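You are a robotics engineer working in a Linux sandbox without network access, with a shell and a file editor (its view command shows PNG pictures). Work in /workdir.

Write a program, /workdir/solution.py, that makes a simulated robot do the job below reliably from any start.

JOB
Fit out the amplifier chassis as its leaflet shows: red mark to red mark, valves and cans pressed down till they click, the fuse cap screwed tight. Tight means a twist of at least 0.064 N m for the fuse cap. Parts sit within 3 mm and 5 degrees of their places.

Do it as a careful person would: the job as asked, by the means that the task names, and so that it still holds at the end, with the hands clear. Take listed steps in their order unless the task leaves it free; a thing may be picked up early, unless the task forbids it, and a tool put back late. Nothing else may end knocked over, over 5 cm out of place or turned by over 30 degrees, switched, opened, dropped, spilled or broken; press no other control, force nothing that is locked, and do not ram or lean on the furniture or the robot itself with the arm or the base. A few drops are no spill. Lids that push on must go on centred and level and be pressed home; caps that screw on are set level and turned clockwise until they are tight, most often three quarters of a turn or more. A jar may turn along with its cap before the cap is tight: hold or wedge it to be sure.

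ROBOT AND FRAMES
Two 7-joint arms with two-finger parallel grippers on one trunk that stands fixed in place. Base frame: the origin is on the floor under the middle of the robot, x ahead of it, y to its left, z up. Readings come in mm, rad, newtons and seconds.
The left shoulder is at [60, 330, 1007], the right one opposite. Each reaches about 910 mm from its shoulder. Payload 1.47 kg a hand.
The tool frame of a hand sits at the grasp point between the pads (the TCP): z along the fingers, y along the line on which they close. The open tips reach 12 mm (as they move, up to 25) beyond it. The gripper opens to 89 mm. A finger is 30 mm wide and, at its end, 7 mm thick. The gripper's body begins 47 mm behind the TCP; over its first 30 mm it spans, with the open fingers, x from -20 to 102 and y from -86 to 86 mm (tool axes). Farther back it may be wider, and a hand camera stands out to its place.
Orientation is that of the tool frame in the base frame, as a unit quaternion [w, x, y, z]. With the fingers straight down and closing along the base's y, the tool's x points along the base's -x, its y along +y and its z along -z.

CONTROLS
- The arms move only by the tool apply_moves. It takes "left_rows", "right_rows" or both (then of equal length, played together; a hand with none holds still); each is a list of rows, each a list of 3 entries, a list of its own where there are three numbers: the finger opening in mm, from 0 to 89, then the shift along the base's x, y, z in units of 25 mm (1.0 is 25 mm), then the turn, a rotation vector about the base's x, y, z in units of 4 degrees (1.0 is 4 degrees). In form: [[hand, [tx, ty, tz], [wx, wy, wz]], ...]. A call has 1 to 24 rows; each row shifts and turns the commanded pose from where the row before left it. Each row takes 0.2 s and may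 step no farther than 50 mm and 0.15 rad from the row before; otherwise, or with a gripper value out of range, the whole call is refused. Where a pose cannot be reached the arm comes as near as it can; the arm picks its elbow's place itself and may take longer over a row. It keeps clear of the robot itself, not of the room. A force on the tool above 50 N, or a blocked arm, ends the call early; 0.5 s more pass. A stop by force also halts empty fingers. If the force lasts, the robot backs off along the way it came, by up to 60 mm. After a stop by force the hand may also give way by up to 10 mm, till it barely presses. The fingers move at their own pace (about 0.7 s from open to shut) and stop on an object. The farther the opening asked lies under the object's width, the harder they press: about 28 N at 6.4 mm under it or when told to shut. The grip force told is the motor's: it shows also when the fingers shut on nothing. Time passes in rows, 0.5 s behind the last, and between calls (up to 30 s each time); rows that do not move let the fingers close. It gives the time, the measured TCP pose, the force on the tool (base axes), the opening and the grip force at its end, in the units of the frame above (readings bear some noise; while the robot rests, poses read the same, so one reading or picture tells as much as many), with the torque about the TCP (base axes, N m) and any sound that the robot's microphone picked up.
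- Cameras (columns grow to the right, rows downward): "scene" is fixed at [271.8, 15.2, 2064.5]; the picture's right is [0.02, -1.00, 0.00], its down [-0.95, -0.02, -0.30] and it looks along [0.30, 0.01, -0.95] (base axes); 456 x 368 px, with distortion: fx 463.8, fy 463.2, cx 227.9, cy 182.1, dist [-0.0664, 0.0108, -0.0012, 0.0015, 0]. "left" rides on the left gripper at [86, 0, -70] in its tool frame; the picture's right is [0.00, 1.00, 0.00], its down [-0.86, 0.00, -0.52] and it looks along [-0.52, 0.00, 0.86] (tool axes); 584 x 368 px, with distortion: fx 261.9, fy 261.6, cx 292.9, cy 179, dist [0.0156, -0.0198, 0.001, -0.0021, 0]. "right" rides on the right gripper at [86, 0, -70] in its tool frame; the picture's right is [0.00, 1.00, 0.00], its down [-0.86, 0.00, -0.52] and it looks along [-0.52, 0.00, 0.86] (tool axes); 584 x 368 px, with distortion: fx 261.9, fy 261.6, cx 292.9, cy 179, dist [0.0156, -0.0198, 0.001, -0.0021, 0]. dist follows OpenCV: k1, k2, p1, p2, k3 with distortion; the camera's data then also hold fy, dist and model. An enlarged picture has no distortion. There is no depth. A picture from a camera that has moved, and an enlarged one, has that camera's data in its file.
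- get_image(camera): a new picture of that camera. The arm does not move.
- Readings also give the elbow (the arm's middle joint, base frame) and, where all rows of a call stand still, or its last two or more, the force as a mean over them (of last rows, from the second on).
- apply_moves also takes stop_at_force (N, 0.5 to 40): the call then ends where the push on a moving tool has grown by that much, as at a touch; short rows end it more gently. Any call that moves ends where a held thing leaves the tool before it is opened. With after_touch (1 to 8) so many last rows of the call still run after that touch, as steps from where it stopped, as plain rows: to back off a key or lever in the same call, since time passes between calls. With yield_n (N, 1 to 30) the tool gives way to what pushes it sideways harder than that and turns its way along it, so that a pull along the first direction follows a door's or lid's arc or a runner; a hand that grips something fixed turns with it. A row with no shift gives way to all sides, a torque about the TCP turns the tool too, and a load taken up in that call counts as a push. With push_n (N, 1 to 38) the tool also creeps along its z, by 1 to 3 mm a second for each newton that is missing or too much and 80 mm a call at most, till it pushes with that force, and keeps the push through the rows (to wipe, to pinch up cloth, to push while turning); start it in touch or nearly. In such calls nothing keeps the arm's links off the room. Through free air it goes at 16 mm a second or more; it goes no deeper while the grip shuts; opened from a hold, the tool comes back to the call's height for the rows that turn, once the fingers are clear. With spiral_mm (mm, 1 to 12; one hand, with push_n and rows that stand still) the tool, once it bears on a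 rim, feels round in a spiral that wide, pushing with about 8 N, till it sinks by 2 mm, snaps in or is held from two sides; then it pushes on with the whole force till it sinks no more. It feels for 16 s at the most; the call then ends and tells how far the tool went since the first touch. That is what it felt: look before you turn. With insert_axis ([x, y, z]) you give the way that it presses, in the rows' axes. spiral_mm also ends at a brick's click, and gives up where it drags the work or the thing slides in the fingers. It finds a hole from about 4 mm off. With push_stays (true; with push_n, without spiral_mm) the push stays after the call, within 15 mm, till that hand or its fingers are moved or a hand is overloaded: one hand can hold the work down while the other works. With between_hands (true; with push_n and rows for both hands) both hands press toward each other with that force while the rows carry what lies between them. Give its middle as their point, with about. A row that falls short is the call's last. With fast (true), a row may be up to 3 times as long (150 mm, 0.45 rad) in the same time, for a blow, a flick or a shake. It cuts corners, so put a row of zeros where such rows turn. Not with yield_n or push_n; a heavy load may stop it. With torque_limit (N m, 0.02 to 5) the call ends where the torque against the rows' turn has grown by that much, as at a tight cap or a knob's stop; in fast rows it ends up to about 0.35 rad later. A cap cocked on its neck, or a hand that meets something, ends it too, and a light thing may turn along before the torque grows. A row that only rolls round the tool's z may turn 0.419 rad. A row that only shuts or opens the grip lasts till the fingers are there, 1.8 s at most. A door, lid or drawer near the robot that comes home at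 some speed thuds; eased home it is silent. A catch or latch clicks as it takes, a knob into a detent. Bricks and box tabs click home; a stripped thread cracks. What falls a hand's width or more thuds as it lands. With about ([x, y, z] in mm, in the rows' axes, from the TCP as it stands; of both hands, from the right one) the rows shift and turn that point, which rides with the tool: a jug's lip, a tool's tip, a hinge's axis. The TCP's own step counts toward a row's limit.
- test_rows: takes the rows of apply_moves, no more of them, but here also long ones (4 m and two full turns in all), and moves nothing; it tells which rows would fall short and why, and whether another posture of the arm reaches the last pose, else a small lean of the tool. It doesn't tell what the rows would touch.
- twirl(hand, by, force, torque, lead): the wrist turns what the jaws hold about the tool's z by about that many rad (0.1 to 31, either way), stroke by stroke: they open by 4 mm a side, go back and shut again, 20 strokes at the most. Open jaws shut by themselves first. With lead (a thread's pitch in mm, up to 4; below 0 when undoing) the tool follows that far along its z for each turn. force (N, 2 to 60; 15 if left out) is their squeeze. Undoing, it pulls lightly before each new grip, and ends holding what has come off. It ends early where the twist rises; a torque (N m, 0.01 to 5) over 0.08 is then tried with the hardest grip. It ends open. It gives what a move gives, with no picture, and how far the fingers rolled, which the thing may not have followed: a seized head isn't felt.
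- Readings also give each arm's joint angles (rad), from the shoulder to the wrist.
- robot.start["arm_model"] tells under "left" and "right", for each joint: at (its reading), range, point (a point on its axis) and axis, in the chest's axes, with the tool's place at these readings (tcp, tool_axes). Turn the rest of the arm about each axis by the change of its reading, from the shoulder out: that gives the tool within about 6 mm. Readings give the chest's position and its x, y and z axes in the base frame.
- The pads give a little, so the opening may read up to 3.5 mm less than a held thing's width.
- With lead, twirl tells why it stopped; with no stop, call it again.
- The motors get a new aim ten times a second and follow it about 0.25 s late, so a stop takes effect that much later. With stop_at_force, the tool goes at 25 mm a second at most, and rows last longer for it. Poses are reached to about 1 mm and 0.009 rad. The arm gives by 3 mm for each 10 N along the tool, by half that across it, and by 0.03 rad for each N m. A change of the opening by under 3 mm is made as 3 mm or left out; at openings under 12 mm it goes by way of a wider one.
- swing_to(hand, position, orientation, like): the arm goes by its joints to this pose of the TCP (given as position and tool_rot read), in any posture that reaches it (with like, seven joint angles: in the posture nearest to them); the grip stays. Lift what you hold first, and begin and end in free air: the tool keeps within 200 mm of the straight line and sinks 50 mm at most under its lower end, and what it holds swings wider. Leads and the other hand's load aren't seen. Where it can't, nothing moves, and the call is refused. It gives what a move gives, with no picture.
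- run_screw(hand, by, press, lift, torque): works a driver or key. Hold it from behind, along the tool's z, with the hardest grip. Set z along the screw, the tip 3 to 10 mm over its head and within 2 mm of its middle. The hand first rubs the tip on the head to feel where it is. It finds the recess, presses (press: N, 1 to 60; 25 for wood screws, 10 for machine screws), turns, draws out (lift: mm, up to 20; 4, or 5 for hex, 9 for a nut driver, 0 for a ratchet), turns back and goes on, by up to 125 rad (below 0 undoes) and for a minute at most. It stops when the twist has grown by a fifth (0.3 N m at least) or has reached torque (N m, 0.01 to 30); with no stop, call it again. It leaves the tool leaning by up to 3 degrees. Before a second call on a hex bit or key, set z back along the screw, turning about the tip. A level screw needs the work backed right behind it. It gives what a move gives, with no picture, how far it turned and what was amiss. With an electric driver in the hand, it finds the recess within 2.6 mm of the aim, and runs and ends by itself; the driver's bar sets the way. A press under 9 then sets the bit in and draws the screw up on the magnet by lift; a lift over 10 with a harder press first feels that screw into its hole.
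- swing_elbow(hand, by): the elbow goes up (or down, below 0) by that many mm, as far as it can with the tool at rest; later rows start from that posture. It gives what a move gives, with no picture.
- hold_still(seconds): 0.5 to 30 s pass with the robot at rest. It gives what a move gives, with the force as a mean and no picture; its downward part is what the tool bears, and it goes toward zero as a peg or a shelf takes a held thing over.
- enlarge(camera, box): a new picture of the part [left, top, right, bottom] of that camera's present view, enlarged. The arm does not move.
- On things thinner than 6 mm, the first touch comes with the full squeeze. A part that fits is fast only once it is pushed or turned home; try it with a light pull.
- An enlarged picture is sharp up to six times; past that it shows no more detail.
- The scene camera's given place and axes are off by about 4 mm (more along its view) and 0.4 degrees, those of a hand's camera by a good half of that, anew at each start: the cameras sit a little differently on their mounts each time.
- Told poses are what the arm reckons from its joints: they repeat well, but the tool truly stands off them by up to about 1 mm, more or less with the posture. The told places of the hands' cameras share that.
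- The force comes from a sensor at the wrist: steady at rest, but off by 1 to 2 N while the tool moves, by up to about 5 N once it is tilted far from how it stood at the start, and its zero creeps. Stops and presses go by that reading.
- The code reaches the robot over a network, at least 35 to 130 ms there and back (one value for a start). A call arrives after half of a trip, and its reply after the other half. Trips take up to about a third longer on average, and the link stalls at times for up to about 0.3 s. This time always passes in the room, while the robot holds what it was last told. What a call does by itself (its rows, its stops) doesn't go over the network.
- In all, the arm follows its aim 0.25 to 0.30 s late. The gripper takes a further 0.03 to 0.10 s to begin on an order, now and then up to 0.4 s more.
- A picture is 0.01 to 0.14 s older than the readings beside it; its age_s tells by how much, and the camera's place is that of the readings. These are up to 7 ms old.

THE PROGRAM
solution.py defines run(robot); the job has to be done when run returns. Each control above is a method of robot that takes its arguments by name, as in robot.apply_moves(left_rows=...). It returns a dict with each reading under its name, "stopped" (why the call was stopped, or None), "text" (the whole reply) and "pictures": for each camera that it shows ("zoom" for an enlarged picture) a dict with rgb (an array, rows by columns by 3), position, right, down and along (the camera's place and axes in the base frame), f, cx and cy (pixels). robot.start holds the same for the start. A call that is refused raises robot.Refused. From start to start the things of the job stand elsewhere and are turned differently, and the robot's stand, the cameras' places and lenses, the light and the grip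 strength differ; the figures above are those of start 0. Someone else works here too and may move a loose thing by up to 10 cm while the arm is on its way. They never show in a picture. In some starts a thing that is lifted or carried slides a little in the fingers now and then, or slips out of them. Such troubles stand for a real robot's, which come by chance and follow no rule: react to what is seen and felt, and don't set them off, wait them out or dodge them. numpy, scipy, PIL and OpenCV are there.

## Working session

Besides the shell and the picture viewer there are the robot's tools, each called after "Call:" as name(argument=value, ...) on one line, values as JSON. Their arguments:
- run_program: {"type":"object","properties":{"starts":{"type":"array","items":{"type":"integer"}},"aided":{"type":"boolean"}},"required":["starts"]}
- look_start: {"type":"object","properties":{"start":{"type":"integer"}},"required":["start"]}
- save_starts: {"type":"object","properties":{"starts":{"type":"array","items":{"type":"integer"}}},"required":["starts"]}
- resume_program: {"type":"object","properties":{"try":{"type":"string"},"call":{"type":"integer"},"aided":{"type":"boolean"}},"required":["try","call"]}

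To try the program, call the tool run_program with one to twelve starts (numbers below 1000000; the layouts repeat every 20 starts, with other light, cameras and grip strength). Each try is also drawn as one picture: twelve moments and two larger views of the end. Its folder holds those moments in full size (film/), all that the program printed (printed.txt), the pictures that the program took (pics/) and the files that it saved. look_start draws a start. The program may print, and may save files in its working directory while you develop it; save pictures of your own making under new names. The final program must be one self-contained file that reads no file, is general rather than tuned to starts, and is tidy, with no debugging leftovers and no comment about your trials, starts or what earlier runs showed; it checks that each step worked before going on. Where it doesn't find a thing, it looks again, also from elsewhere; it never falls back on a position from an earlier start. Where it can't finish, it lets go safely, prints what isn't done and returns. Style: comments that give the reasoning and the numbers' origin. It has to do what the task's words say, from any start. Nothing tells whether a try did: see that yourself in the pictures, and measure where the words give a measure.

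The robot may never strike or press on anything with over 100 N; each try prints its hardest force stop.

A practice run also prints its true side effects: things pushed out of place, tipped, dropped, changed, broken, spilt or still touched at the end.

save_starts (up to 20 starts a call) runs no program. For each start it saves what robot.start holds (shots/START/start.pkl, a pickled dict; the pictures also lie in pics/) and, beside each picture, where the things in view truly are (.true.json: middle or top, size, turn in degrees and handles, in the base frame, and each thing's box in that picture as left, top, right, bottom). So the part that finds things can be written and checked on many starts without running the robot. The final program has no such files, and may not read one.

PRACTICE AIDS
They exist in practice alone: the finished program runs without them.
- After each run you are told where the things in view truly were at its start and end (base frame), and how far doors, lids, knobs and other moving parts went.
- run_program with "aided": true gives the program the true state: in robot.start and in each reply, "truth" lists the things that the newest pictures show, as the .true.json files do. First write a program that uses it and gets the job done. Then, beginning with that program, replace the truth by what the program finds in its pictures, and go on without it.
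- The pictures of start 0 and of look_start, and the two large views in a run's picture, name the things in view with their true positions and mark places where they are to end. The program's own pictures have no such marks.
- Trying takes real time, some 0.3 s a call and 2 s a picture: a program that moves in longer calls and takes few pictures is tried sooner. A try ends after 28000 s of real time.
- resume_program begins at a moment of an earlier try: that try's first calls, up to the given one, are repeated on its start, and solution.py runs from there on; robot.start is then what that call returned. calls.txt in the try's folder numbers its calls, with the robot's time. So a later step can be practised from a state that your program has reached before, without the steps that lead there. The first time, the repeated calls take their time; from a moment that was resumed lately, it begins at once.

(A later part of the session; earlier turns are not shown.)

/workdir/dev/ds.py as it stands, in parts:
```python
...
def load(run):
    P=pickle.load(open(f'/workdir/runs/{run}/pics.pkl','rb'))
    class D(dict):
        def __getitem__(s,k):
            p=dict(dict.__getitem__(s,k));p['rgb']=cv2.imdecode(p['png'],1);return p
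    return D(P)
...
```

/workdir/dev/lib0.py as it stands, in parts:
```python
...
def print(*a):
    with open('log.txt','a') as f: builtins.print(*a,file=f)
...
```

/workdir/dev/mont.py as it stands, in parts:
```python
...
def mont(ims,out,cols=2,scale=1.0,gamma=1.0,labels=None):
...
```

```bash
cd /workdir; ls; ls dev; cat dev/lib1.py
```

```text
dev
pics
runs
shots
solution.py
start0
cal.pkl
ds.py
e1.py
e2.py
e3.py
e4.py
e5.py
e6.py
e7.py
e8.py
e8a.py
fitk.py
held.pkl
ik.py
kin.py
lib0.py
lib1.py
meas.py
mont.py
par.pkl
pl.sh
reach.py
shapes.py
sum7.py
sum8.py
t1.py
t2.py
t3.py
t4.py
up.py
vis.py
import numpy as np, pickle, time, builtins, cv2
from scipy.spatial.transform import Rotation as Rot
np.set_printoptions(precision=2,suppress=True,linewidth=190)
def log(*a):
    with open('log.txt','a') as f: builtins.print(*a,file=f)
UP=np.array([0,0,1.])
def unit(v): return v/np.linalg.norm(v,axis=-1,keepdims=True)
def heading(az): return np.array([np.cos(np.radians(az)),np.sin(np.radians(az)),0])
def azimuth(v): return np.degrees(np.arctan2(v[1],v[0]))
def turn(v): return Rot.from_rotvec(v).as_matrix()
def wrap(a): return (a+180)%360-180
def posture(side,lean=0,toward=None):
    x=heading(side);R=np.column_stack([x,np.cross(-UP,x),-UP])
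    return turn(np.radians(lean)*np.cross(heading(side if toward is None else toward),UP))@R
KJ=np.array([1500,1500,1000,1000,1000,800,800.])/1.065
PICS={}
class Hand:
    def __init__(s,robot,name):
        s.robot,s.name=robot,name;s.sign=1 if name=='left' else -1
        s.model=robot.start['arm_model'][name];s.shoulder=np.array(robot.start['chest position'])+s.model['point'][0]
        s.read(robot.start);s.opening=min(89,s.gap)
    def read(s,r):
        s.last=r;n=s.name
        s.p=np.array(r[n+'_position']);s.R=Rot.from_quat(np.roll(r[n+'_tool_rot'],-1)).as_matrix();s.q=np.array(r[n+'_joint angles'])
        s.f=np.array(r.get(n+'_mean force',r[n+'_wrist_force']));s.gap=r[n+'_finger_gap']
        return r
    def wrist(s,p,R):
        z=R[:,2];v=p-247*z-s.shoulder;u=unit(v-z*(v@z))
        return 648.8-np.linalg.norm(v-76*u),np.degrees(np.arctan2(u@R[:,1],u@R[:,0]))
    def play(s,rows,**k):
        for i in range(0,len(rows),24):
            r=s.read(s.robot.apply_moves(**{s.name+'_rows':[[s.opening,(d/25).tolist(),(np.degrees(w)/4).tolist()] for d,w in rows[i:i+24]]},**k))
            if r['stopped']:break
        return r
    def shift(s,d,w=(0,0,0),step=40,rest=0,**k):
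        d,w=np.array(d,float),np.array(w,float);n=int(max(1,np.ceil(np.linalg.norm(d)/step),np.ceil(np.linalg.norm(w)/.14)))
        r=s.play([(d/n,w/n)]*n+[(0*d,0*w)]*rest,**k);s.log('shift');return r
    def move(s,p,R=None,step=40,**k):
        p=np.array(p,float);R=s.R if R is None else R
        swing=Rot.align_vectors([R[:,2]],[s.R[:,2]])[0].as_rotvec()
        twist=azimuth((turn(swing)@s.R).T@R[:,0])
        twist+=360*round((s.wrist(s.p,s.R)[1]-s.wrist(p,R)[1]-twist)/360);twist=np.radians(twist)
        n=int(max(1,np.ceil(np.linalg.norm(p-s.p)/step),np.ceil(np.hypot(np.linalg.norm(swing),twist)/.135)))
        W=[turn(swing*t)@s.R@turn(UP*twist*t) for t in np.linspace(0,1,n+1)]
        r=s.play([((p-s.p)/n,Rot.from_matrix(b@a.T).as_rotvec()) for a,b in zip(W,W[1:])],**k);s.log('move',p,R);return r
    def like(s,p,R):
        az=azimuth(p-247*R[:,2]-s.shoulder);return np.array([-s.sign*np.radians(az),.3,0,1.8,0,1.,s.sign*np.radians(s.wrist(p,R)[1])])
    def swing(s,p,R):
        p=np.array(p,float)
        try: s.read(s.robot.swing_to(hand=s.name,position=p.tolist(),orientation=np.roll(Rot.from_matrix(R).as_quat(),1).tolist(),like=s.like(p,R).tolist()));s.log('swing',p,R)
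        except s.robot.Refused as e: log('REFUSED',s.name,p,e);s.move(p,R)
    def settle(s,p,R,tol=.5):
        for i in range(3):
            if np.linalg.norm(s.p-p)<tol:break
            s.move(p,R)
    def grip(s,o):
        s.opening=o;r=s.play([(np.zeros(3),np.zeros(3))]);s.log('grip %.0f F %.1f'%(o,r[s.name+'_finger_force']))
    def log(s,t,p=None,R=None):
        e='' if p is None else f'err {s.p-p} {np.degrees(Rot.from_matrix(s.R@R.T).as_rotvec())} w {np.array(s.wrist(p,R))} q {s.q}'
        log(s.name,t,s.p,e,'f',s.f,'g',s.gap,str(s.last['stopped'] or '')[:60],{k:v for k,v in s.last.items() if 'joints allow' not in k and 'arm_model'!=k and not k.startswith(('left_','right_','chest')) and k not in('text','pictures','truth','stopped')})
    def give(s,F):
        m=s.model;R=np.eye(3);t=np.zeros(3);P=[];A=[]
        for a,p,ax,qq in zip(m['at'],m['point'],m['axis'],s.q):
            p=np.array(p);ax=unit(np.array(ax));P.append(R@p+t);A.append(R@ax)
            Ri=turn(ax*(qq-a));t=R@(p-Ri@p)+t;R=R@Ri
        J=np.vstack([np.cross(A,(R@np.array(m['tcp'])+t-P)/1e3).T,np.transpose(A)])
        F=np.array(F,float);e=J@(J[:3].T@F/KJ);z=s.R[:,2];Fz=z*(z@F)
        return e[:3]*1e3+.365*Fz+.09*(F-Fz),e[3:]
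    def cam(s):
        return dict(position=s.p+s.R@[86,0,-70],right=s.R@[0,1,0],down=s.R@[-.857,0,-.516],along=s.R@[-.516,0,.857],f=261.9,cx=292.9,cy=179,rgb=np.zeros((368,584)))
    def zoom(s,P,mm,name,**k): return zoom_at(s.robot,s.name,s.cam(),P,mm,name,tcp=s.p.copy(),R=s.R.copy(),q=s.q.copy(),**k)
    def wpose(s,T,back,dist=285,elev=27):
        cam=T+dist*(heading(back)+UP*np.tan(np.radians(elev)));R=posture(back+45*s.sign,18,back+180)
        return cam-R@[86,0,-70],R
    def watch(s,*a): s.swing(*s.wpose(*a))
def proj(pic,P):
    d=np.asarray(P,float)-pic['position'];z=d@pic['along']
    return np.stack([pic['cx']+pic['f']*(d@pic['right'])/z,pic['cy']+pic.get('fy',pic['f'])*(d@pic['down'])/z],-1)
def zoom_at(robot,cam,pic,P,mm,name,**k):
    uv=proj(pic,P);z=(np.asarray(P,float)-pic['position'])@pic['along'];H,W=pic['rgb'].shape[:2]
    h=min(H/2,mm*pic['f']/z/2);w=h*W/H
    u=np.clip(uv[0],w,W-w);v=np.clip(uv[1],h,H-h)
    r=robot.enlarge(camera=cam,box=[float(u-w),float(v-h),float(u+w),float(v+h)]);zp=dict(r['pictures']['zoom'])
    zp.update(k,truth=r.get('truth'),png=cv2.imencode('.png',zp.pop('rgb'))[1]);PICS[name]=zp
    return zp
def dump(): pickle.dump(PICS,open('pics.pkl','wb'))
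CH=np.array([678,-14.,0])
SOCK=dict(s0=CH+[-50,135,807],s1=CH+[-50,80,807],s2=CH+[-50,25,807],s3=CH+[-50,-30,807],h=CH+[-55,-82,822],r=CH+[-40,-136,812],p0=CH+[40,34,812],p1=CH+[40,-34,812])
```

```bash
cd /workdir; cat dev/vis.py; cat dev/shapes.py
```

```text
import cv2
import numpy as np
from scipy.optimize import least_squares
from scipy.spatial.transform import Rotation
UP=np.array([0,0,1.])
def unit(v): return v/np.linalg.norm(v,axis=-1,keepdims=True)
def heading(az):
    az=np.radians(az);return np.stack([np.cos(az),np.sin(az),0*az],-1)
def azimuth(v): return np.degrees(np.arctan2(v[...,1],v[...,0]))
def turn(v): return Rotation.from_rotvec(v).as_matrix()
def wrap(a): return (a+180)%360-180

ANY,LIGHT,DARK,RED=(0,0,0),(.58,.58,.58),(-.58,-.58,-.58),(1.2,-1.2,0)
def rim(radius,z,contrast=ANY,span=75,middle=0,line=False):
    a=middle+np.linspace(-span,span,max(4,round(span/7.5)),endpoint=span<180)
    return rows(radius*heading(a)+z*UP,heading(a+90),contrast,line)
def flanks(radius,low,high,contrast=ANY,line=False):
    n=int(np.clip((high-low)/2.5,3,10));side=np.repeat([1,-1],n)[:,None]
    z=np.tile(np.linspace(low,high,n+2)[1:-1],2)[:,None]
    return rows(side*[0,radius,0]+z*UP,side*UP,contrast,line)
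def stripe(radius,low,high,half=1.3):
    sides=flanks(half,low,high,RED);y=np.array([-.6,0,.6]*2)*half;end=np.repeat([1,-1],3)[:,None]
    ends=rows(np.column_stack([0*y,y,np.repeat([low,high],3)]),end*[0,1,0],RED,False)
    out=np.vstack([sides,ends]);out[:,0]=radius;return out
def rows(points,tangents,contrast,line):
    return np.column_stack([points,tangents,np.tile([*contrast,line],(len(points),1))])
def shape(*parts): return np.vstack(parts).astype(np.float32)

class View:
    def __init__(self,picture,mount=np.zeros(6)):
        self.told_eye=np.array(picture['position']);self.told_axes=np.column_stack([picture[k] for k in('right','down','along')])
        self.f,self.centre=picture['f'],np.array([picture['cx'],picture['cy']])
        self.tone=np.log(picture['rgb'].astype(np.float32)+12);self.size=np.array(self.tone.shape[1::-1]);self.blurred={}
        self.set_mount(mount)
    def set_mount(self,mount):
        self.eye=self.told_eye+self.told_axes@mount[:3];self.axes=self.told_axes@turn(mount[3:])
    def pixels(self,points):
        d=(points-self.eye)@self.axes;return d[...,:2]/d[...,2:]*self.f+self.centre
    def shows(self,points,margin=0):
        uv=self.pixels(points);return np.all((uv>margin)&(uv<self.size-1-margin),axis=-1)
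    def match(self,shape,feet,axes,blur,marks=None,each=False):
        """Mean edge strength, 0..1, for each pose"""
        axes=np.broadcast_to(axes,feet.shape);front=self.eye-feet if marks is None else np.broadcast_to(marks,feet.shape)
        side=unit(np.cross(axes,front));frames=(np.stack([np.cross(side,axes),side,axes],1)@self.axes).astype(np.float32)
        at=((feet-self.eye)@self.axes).astype(np.float32)[:,None];P=shape[:,:3]@frames+at;T=shape[:,3:6]@frames
        xy=P[...,:2]/P[...,2:];t=T[...,:2]-xy*T[...,2:];t/=np.hypot(t[...,:1],t[...,1:])+1e-6
        sigma=2**(round(2*np.log2(max(.8,blur*self.f/at[...,2].mean())))/2)
        if sigma not in self.blurred:self.blurred[sigma]=cv2.GaussianBlur(self.tone,(0,0),sigma)
        uv=xy*np.float32(self.f)+self.centre.astype(np.float32);out=t[...,::-1]*np.float32([-1,1])*np.float32(sigma*(1.2+.8*shape[:,9:]))
        inner,mid,outer=(cv2.remap(self.blurred[sigma],uv+k*out,None,cv2.INTER_LINEAR,borderMode=cv2.BORDER_REPLICATE) for k in(-1,0,1))
        step=np.where(shape[:,9:]>0,2*mid-inner-outer,inner-outer)
        d=np.where(shape[:,6:9].any(1),np.einsum('nmc,mc->nm',step,shape[:,6:9]).clip(0),np.sqrt(np.einsum('nmc,nmc->nm',step,step)))
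        d=d/(d+.2)
        return d if each else d.mean(1)

def search(score,spread,coarse,fine=.2,first=1500,rounds=12):
    rng=np.random.default_rng(0);spread=np.array(spread,float)
    x=rng.normal(size=(first,len(spread)))*spread;x[0]=0
    for k,blur in enumerate(np.maximum(fine,coarse*.72**np.arange(rounds))):
        s=score(x,blur);order=np.argsort(-s)[:max(12,60-6*k)];best=x[order]
        a,b,c=best[rng.integers(len(best),size=(3,60*len(spread)))]
        x=np.vstack([best,a+.6*(b-c)+rng.normal(size=a.shape)*spread*.1*.65**k])
    return best[0],s[order[0]]

def socket(r,bore,h,c=ANY): return shape(rim(r,0,ANY,60),rim(r,0,c,90,180),rim(bore,0,DARK if c is LIGHT else ANY,180),flanks(r,-h,0,c),rim(r,-h,c))
CREAM=socket(13.76,7.0,9,LIGHT);BROWN=socket(17.42,10.8,14,RED);BLACK=socket(17.42,10.8,14,DARK)
HOLDER=shape(rim(6,0,ANY,180),rim(3.9,0,DARK,180),flanks(6,-8,0),rim(9.92,-8),flanks(9.92,-24,-8,DARK),rim(9.92,-24,DARK))
SOCKETS={'s0':(CREAM,(-50,135,9)),'s1':(CREAM,(-50,80,9)),'s2':(CREAM,(-50,25,9)),'s3':(CREAM,(-50,-30,9)),'h':(HOLDER,(-55,-82,24)),'r':(BROWN,(-40,-136,14)),'p0':(BLACK,(40,34,14)),'p1':(BLACK,(40,-34,14))}
def place(ch,local): return ch[:3]+np.asarray(local,float)@turn(UP*ch[3]).T
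def line_up(view,targets,reach):
    """shift of targets across the line of sight"""
    across=view.axes[:,:2].T
    def score(x,blur): return np.mean([view.match(s,p+x@across,UP,blur) for s,p in targets],0)
    x,q=search(score,[reach/2]*2,max(.5,reach/8),first=int(np.clip(20*reach**2,100,1200)),rounds=10)
    return x@across,q
def calibrate(views,ch,reach):
    mount=np.zeros(6)
    for reach in(reach,3):
        marks=[]
        for v in views:
            v.set_mount(mount);seen=[k for k in SOCKETS.values() if v.shows(place(ch,k[1]),25)]
            common,_=line_up(v,[(s,place(ch,l)) for s,l in seen],reach)
            for s,l in seen:
                p=place(ch,l)+common;d,q=line_up(v,[(s,p)],2.5 if reach>3 else 1.2)
                if q>.4: marks.append((v,l,v.pixels(p+d),q))
        def res(x):
            for v in views:v.set_mount(x[:6])
            e=[(v.pixels(place(x[6:10],l)+x[10+3*views.index(v):][:3])-uv)*np.linalg.norm(v.eye-ch[:3])/v.f for v,l,uv,q in marks]
            return np.r_[np.ravel(e)/.15,x[:3]/3,x[3:6]/.005,x[10:]/.5]
        r=least_squares(res,np.r_[mount,ch,np.zeros(3*len(views))],loss='soft_l1',x_scale='jac');mount,ch=r.x[:6],r.x[6:10]
    return mount,ch,marks,r
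def draw(im,v,s,foot,axis=UP,mark=None,col=(0,255,0)):
    side=unit(np.cross(axis,v.eye-foot if mark is None else mark));F=np.stack([np.cross(side,axis),side,axis])
    return [cv2.circle(im,tuple(np.round(u*8).astype(int)),6,col,-1,cv2.LINE_AA,3) for u in v.pixels(s[:,:3]@F+foot)]
RUNS=['017_start%d'%i for i in(6,9,10,11,12,13,14,15,16,17,18,19)]
from vis import *
D=dict(
 power=dict(base=(16,0,18),mica=(13.2,24),top=(13.2,73.5),glass=(15.6,20,70),stripe=(16.3,1,16,1.3)),
 rect=dict(base=(15,0,18),mica=(12.4,24),top=(12.4,51.5),glass=(14.6,20,55),stripe=(15.3,1,16,1.3)),
 small=dict(mica=(8.7,6),top=(8.7,30.3),glass=(10.3,1,34),foot=(10.4,0),stripe=(10.8,1,16,1.3)),
 can=dict(body=(13.37,0,53),hole=(5.87,53)),
 cap=dict(body=(11.25,0,26)),
 fuse=dict(end=(3.15,0,6.5),body=(3,7,25),top=(3.15,25.5,32)))
def feats(kind,d):
    if kind in('power','rect'):
        c=DARK if kind=='power' else RED;r,a,b=d['base']
        return dict(base=[rim(r,a),flanks(r,a,b,ANY),rim(r,b)],mica=[rim(*d['mica'],LIGHT,110)],top=[rim(*d['top'],LIGHT,60,line=True)],glass=[flanks(*d['glass'],line=True)[::2]],stripe=[stripe(*d['stripe'])])
    if kind=='small':
        return dict(mica=[rim(*d['mica'],LIGHT,100,line=True)],top=[rim(*d['top'],LIGHT,75,line=True)],glass=[flanks(*d['glass'],line=True)],foot=[rim(*d['foot'])],stripe=[stripe(*d['stripe'])])
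    if kind=='cap':
        r,a,b=d['body'];return dict(body=[rim(r,a,DARK),flanks(r,a,a+14),rim(r,b,ANY,180)])
    if kind=='can':
        r,a,b=d['body'];return dict(body=[rim(r,a),flanks(r,a,b),flanks(r,a,a+15),rim(r,b,ANY,180)[::2]])
    r,a,b=d['end'];return dict(end=[rim(r,a),flanks(r,a,b),rim(r,b,LIGHT,45,line=True)],body=[flanks(*d['body'],LIGHT)],top=[rim(d['top'][0],d['top'][2],ANY,180)[::2]])
def build(kind,d=None):
    f=feats(kind,d or D[kind]);s=f.pop('stripe',None)
    return shape(*[x for v in f.values() for x in v]),s and shape(*s)
KIND={'fuse':'fuse','fuse cap':'cap','power valve':'power','rectifier valve':'rect','small valve':'small','screening can':'can'}
def fit_pose(views,body,st,foot,axis,mark,side,spread,grip_height):
    fwd=np.cross(side,axis)
    def poses(x):
        ax=unit(axis+x[:,3:4]*fwd+x[:,4:5]*side);m=mark+np.zeros_like(ax);m=m*np.cos(x[:,5:])+np.cross(ax,m)*np.sin(x[:,5:])
        return foot+x[:,:3]@np.array([fwd,side,axis])+(axis-ax)*grip_height,ax,unit(m-ax*np.sum(m*ax,1,keepdims=True))
    def score(x,blur):
        f,a,m=poses(x);s=np.mean([v.match(body,f,a,blur) for v in views],0)
        if st is not None:s=.65*s+.35*np.mean([v.match(st,f,a,blur,m) for v in views],0)
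        return s-.002*np.sum((x/spread)**2,1)
    x,q=search(score,spread,1.0,.22,first=4000,rounds=14)
    return [p[0] for p in poses(x[None])],q,x
```

```bash
cd /workdir; cat dev/e8.py; cat dev/ds.py; cat dev/t1.py; cat dev/t3.py
```

```text
def tr(pic,name,near,tag,a):
    t=[t for t in pic['truth'] or [] if t['name']==name]
    if not t: log('TR',tag,'none');return None
    t=min(t,key=lambda t:np.linalg.norm(np.array(t['centre'][:len(near)])-near))
    log('TR',tag,t['centre'],'rel',a.R.T@(np.array(t['centre'])-a.p),'yaw',t['yaw'],'relyaw %.1f'%(t['yaw']-azimuth(a.R[:,0])),'tilt',t['tilt'],'gap',a.gap,'t',a.last.get('clock'));return t
def press(a,z1):
    p0,R0=a.p.copy(),a.R.copy();lead=np.zeros(6);z=p0[2]
    for F in (8,15,21,26,30):
        d,w=a.give([0,0,F]);new=np.r_[UP*(max(a.p[2]-3,z1-1)-z)-d,-w];r=a.shift((new-lead)[:3],(new-lead)[3:],step=3,rest=2);lead=new
        log('PR',F,'dz %.1f'%(a.p[2]-z1),'f',a.f,'dev',(a.p-p0)[:2],r.get('heard'))
        if r.get('heard'):break
    new=np.r_[UP*(a.p[2]-z),0,0,0];a.shift((new-lead)[:3],(new-lead)[3:],step=8)
def run(robot):
    try: work(robot)
    finally: dump()
def work(robot):
    rng=np.random.default_rng(int(robot.start['pictures']['scene']['rgb'].sum()))
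    L=Hand(robot,'left');Rt=Hand(robot,'right');sc=robot.start['pictures']['scene']
    for n,P,mm in [('Sfull',(698,-14,760),4000),('S3',(698,-14,760),400),('Sl',(698,260,780),300),('Sr',(698,-280,770),300),('Sl6',(640,260,770),180)]: zoom_at(robot,'scene',sc,P,mm,n)
    home=lambda a:a.swing([480,a.sign*400,1000],posture(0,10))
    C=CH+[-20,0,810]
    def backs(a,S): return azimuth(a.shoulder-S)+a.sign*np.array([25,-3])
    V=np.array([680,270,770.])
    home(L)
    for b in(160,188): L.watch(V,b,220,42);L.zoom(V,250,'val%d'%b)
    home(Rt)
    for a in(L,Rt):
        for k,b in enumerate(backs(a,C)): a.watch(C,b);a.zoom(C,260,'cal%s%d'%(a.name[0],k))
        for k,(psi,th) in enumerate(((-85*a.sign,5),(-25*a.sign,20),(45*a.sign,5))):
            R=posture(psi,th);a.swing(C+[-35,0,130],R);a.zoom(C,400,'cal%s%d'%(a.name[0],k+2))
        home(a)
    jobs=[(Rt,'fuse',(608,-254),795,748,'h',6,0,0,0),(Rt,'fuse cap',(608,-324),782,748,'h',23,0,0,0),
      (L,'power valve',(763,241),830,752,'p1',32,-5,None,22),(L,'power valve',(783,316),830,752,'p0',32,-30,None,22),(L,'rectifier valve',(683,206),815,752,'r',30,5,None,22),
      (L,'small valve',(608,201),800,751,'s3',21,-30,None,20),(L,'small valve',(608,261),800,751,'s2',21,45,None,20),(L,'small valve',(608,321),800,751,'s1',21,5,None,20),(L,'small valve',(678,321),800,751,'s0',21,25,None,20),
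      (Rt,'screening can',(773,-239),794,748,'s0',27,-20,20,20),(Rt,'screening can',(773,-304),794,748,'s1',27,5,15,20),(Rt,'screening can',(693,-269),794,748,'s2',27,5,10,20),(Rt,'screening can',(693,-334),794,748,'s3',27,5,5,20)]
    last=None
    for k,(a,name,xy,zg,zb,s,w,psi,psi2,th) in enumerate(jobs):
        o=L if a is Rt else Rt
        if last is not None and last is not a: home(last);home(a);o.grip(89)
        last=a;n='%d%s'%(k,name[:2]);R=posture(psi,th);S=SOCK[s];B=backs(o,S);xy=np.array(xy,float)
        o.watch(S,B[0])
        for tries in range(3):
            a.swing([*xy,960],R);a.opening=w+16;a.move([*xy,zg+70],R)
            t=tr(a.zoom([*xy,775],110,n+'_above'),name,xy,n+'_above',a)
            if t and np.linalg.norm(t['centre'][:2]-xy)<1.5:
                a.move([*xy,zg],R,step=20,stop_at_force=5);t=tr(a.zoom([*xy,775],70,n+'_grasp'),name,xy,n+'_grasp',a)
                if t and np.linalg.norm(t['centre'][:2]-xy)<1.5:break
                a.move([*xy,960],R)
            if not t:
                home(a);t=tr(zoom_at(robot,'scene',sc,(*xy,760),400,n+'_lost'),name,xy,n+'_lost',a)
            log('MOVED',name,xy,t);xy=np.array(t['centre'][:2])
        R2=posture(psi-90-t['yaw'] if psi2 is None else psi2,th)
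        a.grip(0);foot=a.R.T@([*xy,zb]-a.p);axis=a.R.T@UP;held=dict(foot=foot,axis=axis,mark=a.R.T@heading(t['yaw']-90))
        zc=915+zg-zb if 'can' in name else 885+zg-zb
        a.shift([0,0,20],step=8);a.move([*xy,zc],R);tr(a.zoom(a.p,130,n+'_lift'),name,a.p,n+'_lift',a)
        a.move([*S[:2],zc],R2)
        H=S+UP*(6+49*('can' in name))
        Rp=turn(R2[:,1]*np.radians(rng.uniform(-5,5)))@turn(UP*np.radians(rng.uniform(-8,8)))@R2
        if a.wrist(H-Rp@foot,Rp)[0]<8:Rp=R2
        a.move(H+rng.uniform(-2,2,3)-Rp@foot,Rp,step=20)
        if a.gap<2: log('DROPPED',n);zoom_at(robot,'scene',sc,(698,-14,760),700,n+'_drop');home(a);zoom_at(robot,'scene',sc,(698,-14,760),700,n+'_drop2');continue
        mid,mm=(S+UP*45,115) if 'can' in name else (S+UP*20,85)
        ex=dict(held=held,hp=a.p.copy(),hR=a.R.copy(),S=S,kind=name)
        o.zoom(mid,mm,n+'_h0',**ex);o.watch(S,B[1]);o.zoom(mid,mm,n+'_h1',**ex)
        tr(a.zoom(a.p-UP*15,90,n+'_hover',**ex),name,a.p,n+'_hover',a)
        a.move(H-R2@foot,R2);a.settle(H-R2@foot,R2)
        if name=='fuse':
            a.shift([0,0,-20],step=2,stop_at_force=3);log('FUSE',a.p[2]-869);a.grip(20)
        elif name=='fuse cap':
            a.shift([0,0,-20],step=2,stop_at_force=5);log('CAP',a.p[2])
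            r=a.read(robot.twirl(hand='right',by=25,force=20,torque=0.1,lead=1.25));a.opening=a.gap;a.log('twirl');log('TW',a.p,r['fingers rolled'],r['stopped'],r.get('heard'))
        else:
            z1=zg+(59 if 'can' in name else 49)
            a.shift([0,0,z1-a.p[2]-2],step=4,stop_at_force=4);log('TOUCH',a.p[2]-z1)
            press(a,z1);a.grip(w+14)
        a.shift([0,0,960-a.p[2]]);a.opening=max(a.opening,60)
        tr(o.zoom(mid,mm,n+'_d1',S=S,kind=name),name,S,n+'_done',a);o.watch(S,B[0]);o.zoom(mid,mm,n+'_d0',S=S,kind=name)
    home(a);home(o)
    zoom_at(robot,'scene',sc,(698,-14,760),400,'Send')
import pickle,cv2,numpy as np
def load(run):
    P=pickle.load(open(f'/workdir/runs/{run}/pics.pkl','rb'))
    class D(dict):
        def __getitem__(s,k):
            p=dict(dict.__getitem__(s,k));p['rgb']=cv2.imdecode(p['png'],1);return p
    return D(P)
if __name__=='__main__':
    import sys;from mont import mont
    P=load(sys.argv[1]);n=sys.argv[5:];mont([P[k]['rgb'] for k in n],'/workdir/pics/m.png',int(sys.argv[2]),float(sys.argv[3]),float(sys.argv[4]),n)
from vis import *;from ds import load;import time,pickle,sys
np.set_printoptions(precision=2,suppress=True,linewidth=190)
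CAL={}
for run in RUNS[:int(sys.argv[1])]:
    P=load(run)
    for h in 'lr':
        t=time.time();V=[View(P['cal%s%d'%(h,k)]) for k in range(5)]
        m,ch,marks,r=calibrate(V,np.array([684,-22,804,.01]),22);CAL[run,h]=m,ch
        e=r.fun[:2*len(marks)]*.15
        print(run[4:],h,m[:3],np.degrees(m[3:]),ch[:3]-[678,-14,798],'%.2f'%np.degrees(ch[3]),len(marks),'med %.2f max %.2f'%(np.median(abs(e)),abs(e).max()),'pose',abs(r.x[10:]).max().round(2),'%.1fs'%(time.time()-t))
pickle.dump(CAL,open('cal.pkl','wb'))
from shapes import *;from ds import load;import pickle,sys,os,time
from multiprocessing import Pool
np.set_printoptions(precision=1,suppress=True,linewidth=190)
CAL=pickle.load(open('cal.pkl','rb'))
N=dict(zip('0fu 1fu 2po 3po 4re 5sm 6sm 7sm 8sm 9sc 10sc 11sc 12sc'.split(),'h h p1 p0 r s3 s2 s1 s0 s0 s1 s2 s3'.split()))
MID=dict(fuse=16,cap=13,power=40.5,rect=29.5,small=21,can=26.5);PIN=dict(power=11,rect=11,small=7)
def views(P,run,n,tag):
    m,ch=CAL[run,'l' if n[-2:] in('fu','sc') else 'r'];s,l=SOCKETS[N[n]];S=place(ch,l);V=[];Q=[]
    for k in '01':
        v=View(P[n+tag+k],m);d,q=line_up(v,[(s,S)],4);v.eye=v.eye-d;V.append(v);Q+=[q,np.linalg.norm(d)]
    if tag=='_h' and n[-2:]=='fu':
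        m2,ch2=CAL[run,'r'];v=View(P[n+'_hover'],m2);v.eye=v.eye+S-place(ch2,l);d,q=line_up(v,[(s,S)],3);v.eye=v.eye-d;V.append(v);Q[2:]=[q,np.linalg.norm(d)]
    return V,S,Q
def job(run):
    P=load(run);out=[]
    for n in N:
        if len(sys.argv)>1 and n[-2:] not in sys.argv[1:]:continue
        V,S,Q=views(P,run,n,'_h');p=P[n+'_h0'];k=KIND[p['kind']];h=p['held'];R=p['hR']
        axis=R@h['axis'];foot=p['hp']+R@h['foot']+axis*PIN.get(k,0)+S-p['S'];mark=R@h['mark']
        (f,a,m),q,x=fit_pose(V,*build(k),foot,axis,mark,R[:,1],np.array([2.5,1.2,3,.04,.008,.1]),(p['hp']-foot)@axis-10)
        t=[t for t in P[n+'_hover']['truth'] if t['name']==p['kind']];t=min(t,key=lambda t:np.linalg.norm(t['centre']-p['hp']))
        e=f+a*MID[k]-S-(t['centre']-p['S']);ye=wrap(azimuth(m)+90-t['yaw']) if k in PIN else 0
        out.append((run,n,k,f,a,m,q,e,ye,np.degrees(np.arccos(a[2]))-t['tilt'],np.degrees(x[3:5]),Q))
    return out
if __name__=='__main__':
    t=time.time();cv2.setNumThreads(1);O=sum(Pool(2).map(job,RUNS),[]);pickle.dump(O,open('held.pkl','wb'));print(time.time()-t)
    for k in D:
        o=[x for x in O if x[2]==k]
        if not o:continue
        E=np.array([[*x[7],x[8],x[9],*x[10]] for x in o]);Q=np.array([[x[6],*x[11]] for x in o])
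        print(k,'mean',E.mean(0),'sd',E.std(0),'q min/med',(Q.min(0)*100).round(),(np.median(Q,0)*100).round(),'maxshift',Q[:,[2,4]].max().round(1))
        for x,e in zip(o,E):
            if abs(e[:3]-np.median(E[:,:3],0)).max()>1.3 or abs(e[3])>2 or abs(e[4])>1.8:print('   ',x[0][9:],x[1],e,round(x[6],2),np.array(x[11])*100)
```

View /workdir/start0/pics/000_scene.png

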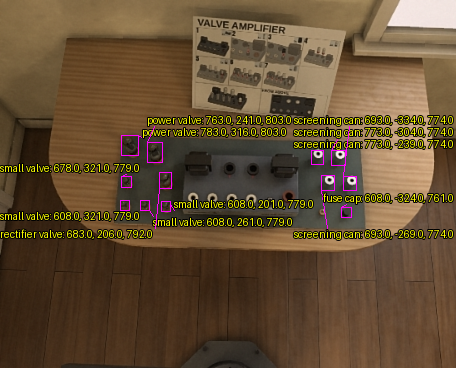

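```bash
cd /workdir; cat dev/mont.py; python3 dev/ds.py 017_start9 2 1.0 0.8 Sfull S3 Sl Sr; python3 - <<'E'
import pickle
s=pickle.load(open('shots/9/start.pkl','rb'))
print(s.keys()); p=s['pictures']['scene']; print({k:(v if k!='rgb' else v.shape) for k,v in p.items()})
import sys; sys.path.insert(0,'dev')
from ds import load
P=load('017_start9')
for k in ['Sfull','S3','Sl','Sl6','0fu_above']:
    p=P[k]; print(k,{a:(v if a!='rgb' else v.shape) for a,v in p.items() if a not in('png','truth')})
E
```

```text
import sys,pickle,numpy as np,cv2
from PIL import Image
def mont(ims,out,cols=2,scale=1.0,gamma=1.0,labels=None):
    ims=[cv2.resize(np.asarray(i),None,fx=scale,fy=scale,interpolation=cv2.INTER_CUBIC if scale>=1 else cv2.INTER_AREA) for i in ims]
    h=max(i.shape[0] for i in ims);w=max(i.shape[1] for i in ims);rows=-(-len(ims)//cols)
    M=np.zeros((rows*h,cols*w,3),np.uint8)
    for k,i in enumerate(ims):
        if i.ndim==2:i=np.dstack([i]*3)
        i=(255*(i/255.)**gamma).astype(np.uint8)
        if labels: cv2.putText(i,str(labels[k]),(3,14),0,.5,(255,255,0),1)
        M[k//cols*h:k//cols*h+i.shape[0],k%cols*w:k%cols*w+i.shape[1]]=i
    Image.fromarray(M).save(out)
if __name__=='__main__':
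    P=pickle.load(open(sys.argv[1],'rb'));names=sys.argv[5:] or list(P)
    mont([P[n]['rgb'] for n in names],'/workdir/pics/m.png',int(sys.argv[2]),float(sys.argv[3]),float(sys.argv[4]),names)
dict_keys(['stopped', 'text', 'clock', 'left_position', 'left_tool_rot', 'left_wrist_force', 'left_moment', 'left_finger_gap', 'left_finger_force', 'left_joint angles', 'left_elbow', 'right_position', 'right_tool_rot', 'right_wrist_force', 'right_moment', 'right_finger_gap', 'right_finger_force', 'right_joint angles', 'right_elbow', 'chest position', 'chest axes', 'pictures', 'arm_model'])
{'position': array([ 451.5,  -73.8, 1907.4]), 'right': array([ 0.4382, -0.8989,  0.    ]), 'down': array([-0.8823, -0.4302, -0.1911]), 'along': array([ 0.1717,  0.0837, -0.9816]), 'f': 398.8, 'cx': 227.9, 'cy': 182.1, 'fy': 398.3, 'dist': array([-0.0664,  0.0108, -0.0012,  0.0015,  0.    ]), 'model': 'radial', 'age_s': 0.112, 'rgb': (368, 456, 3)}
Sfull {'position': array([ 451.5,  -73.8, 1907.4]), 'right': array([ 0.4382, -0.8989,  0.    ]), 'down': array([-0.8823, -0.4302, -0.1911]), 'along': array([ 0.1717,  0.0837, -0.9816]), 'f': 384.2, 'cx': 228.6, 'cy': 183.7, 'age_s': 0.116, 'rgb': (373, 456, 3)}
S3 {'position': array([ 451.5,  -73.8, 1907.4]), 'right': array([ 0.4382, -0.8989,  0.    ]), 'down': array([-0.8823, -0.4302, -0.1911]), 'along': array([ 0.1717,  0.0837, -0.9816]), 'f': 1074.3, 'cx': 178.0, 'cy': 208.2, 'age_s': 0.109, 'rgb': (373, 456, 3)}
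Sl {'position': array([ 451.5,  -73.8, 1907.4]), 'right': array([ 0.4382, -0.8989,  0.    ]), 'down': array([-0.8823, -0.4302, -0.1911]), 'along': array([ 0.1717,  0.0837, -0.9816]), 'f': 1426.0, 'cx': 463.4, 'cy': 364.5, 'age_s': 0.122, 'rgb': (373, 456, 3)}
Sl6 {'position': array([ 451.5,  -73.8, 1907.4]), 'right': array([ 0.4382, -0.8989,  0.    ]), 'down': array([-0.8823, -0.4302, -0.1911]), 'along': array([ 0.1717,  0.0837, -0.9816]), 'f': 2377.8, 'cx': 670.0, 'cy': 374.1, 'age_s': 0.092, 'rgb': (373, 456, 3)}
0fu_above {'position': array([ 693.5, -254.8,  935.8]), 'right': array([-0.0013, -1.    , -0.0047]), 'down': array([-0.8552, -0.0013,  0.5183]), 'along': array([-0.5183,  0.0047, -0.8552]), 'f': 611.0, 'cx': 294.1, 'cy': 216.9, 'age_s': 0.03, 'tcp': array([ 608.1, -255.3,  865.7]), 'R': array([[ 1.        ,  0.        ,  0.        ],
       [ 0.        , -0.999992  ,  0.00399998],
       [ 0.        , -0.00399998, -0.999992  ]]), 'q': array([ 0.124,  0.382,  0.012,  1.843, -0.002,  0.916,  0.136]), 'rgb': (372, 584, 3)}
```

View /workdir/pics/m.png

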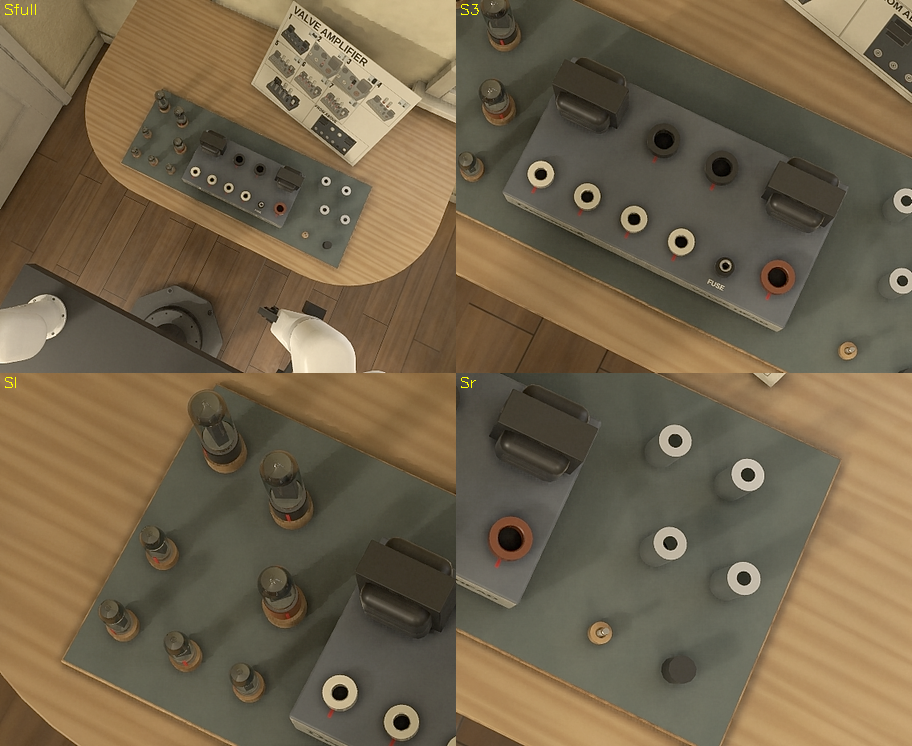

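```bash
cd /workdir; python3 - <<'E'
import pickle,numpy as np,cv2,sys
sys.path.insert(0,'dev');from mont import mont
np.set_printoptions(precision=0,suppress=True)
ims=[]
for i in range(20):
    s=pickle.load(open(f'shots/{i}/start.pkl','rb'));p=s['pictures']['scene']
    print(i,p['position'],p['f'],np.array(s['left_position']),np.array(s['right_position']),p['rgb'].shape,s['pictures']['left']['f'],s['pictures']['left']['rgb'].shape)
    ims.append(p['rgb'])
mont(ims,'pics/m.png',5,.6,.8,list(range(20)))
E
grep -h "^PR" runs/017_start*/log.txt | awk '{print $2,$NF}' | sort | uniq -c
```

```text
0 [ 272.   15. 2064.] 463.8 [ 469.  645. 1035.] [ 326. -629. 1107.] (368, 456, 3) 261.9 (368, 584, 3)
1 [ 403.  214. 2086.] 455.7 [ 469.  645. 1033.] [ 326. -629. 1123.] (368, 456, 3) 261.9 (368, 584, 3)
2 [ 508.  -48. 1781.] 377.5 [ 383.   81. 1073.] [ 394. -242. 1108.] (368, 456, 3) 261.9 (368, 584, 3)
3 [ 365.  235. 2054.] 451.2 [ 469.  645. 1057.] [ 326. -629. 1023.] (368, 456, 3) 261.9 (368, 584, 3)
4 [ 298.  124. 1882.] 420.0 [ 377.  574. 1071.] [ 400. -232. 1093.] (368, 456, 3) 261.9 (368, 584, 3)
5 [ 495. -203. 1790.] 334.3 [ 447.  122. 1038.] [ 394. -243. 1077.] (368, 456, 3) 261.9 (368, 584, 3)
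6 [ 451.  214. 1928.] 395.1 [ 469.  645. 1117.] [ 394. -244. 1071.] (368, 456, 3) 261.9 (368, 584, 3)
7 [ 333.  -95. 1880.] 414.0 [ 377.  574. 1107.] [ 416. -204. 1080.] (368, 456, 3) 261.9 (368, 584, 3)
8 [ 469.  -82. 1792.] 393.8 [ 444.  133. 1048.] [ 384. -258. 1077.] (368, 456, 3) 261.9 (368, 584, 3)
9 [ 452.  -74. 1907.] 398.8 [ 469.  645. 1116.] [ 386. -256. 1097.] (368, 456, 3) 261.9 (368, 584, 3)
10 [ 356.  359. 1876.] 415.3 [ 377.  574. 1106.] [ 412. -212. 1065.] (368, 456, 3) 261.9 (368, 584, 3)
11 [ 431.  118. 1905.] 424.5 [ 469.  646. 1019.] [ 431. -254. 1037.] (368, 456, 3) 261.9 (368, 584, 3)
12 [ 300.  310. 1858.] 411.3 [ 469.  645. 1046.] [ 442. -246. 1108.] (368, 456, 3) 261.9 (368, 584, 3)
13 [ 440.  144. 1910.] 389.8 [ 469.  645. 1024.] [ 445. -226. 1112.] (368, 456, 3) 261.9 (368, 584, 3)
14 [ 241.  -53. 2044.] 463.8 [ 469.  645. 1016.] [ 326. -629. 1060.] (368, 456, 3) 261.9 (368, 584, 3)
15 [ 364.  -26. 1946.] 439.9 [ 446.  123. 1029.] [ 326. -629. 1067.] (368, 456, 3) 261.9 (368, 584, 3)
16 [ 440. -420. 1728.] 347.9 [ 469.  644. 1055.] [ 412. -270. 1126.] (368, 456, 3) 261.9 (368, 584, 3)
17 [ 436.  168. 1923.] 404.5 [ 377.  575. 1080.] [ 347. -182. 1109.] (368, 456, 3) 261.9 (368, 584, 3)
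18 [ 217.  601. 1706.] 456.9 [ 469.  645. 1022.] [ 403. -228. 1049.] (368, 456, 3) 261.9 (368, 584, 3)
19 [ 413. -133. 1905.] 463.8 [ 377.  574. 1068.] [ 404. -225. 1031.] (368, 456, 3) 261.9 (368, 584, 3)
     41 15 None
     91 15 snap
     41 21 snap
    132 8 None
```

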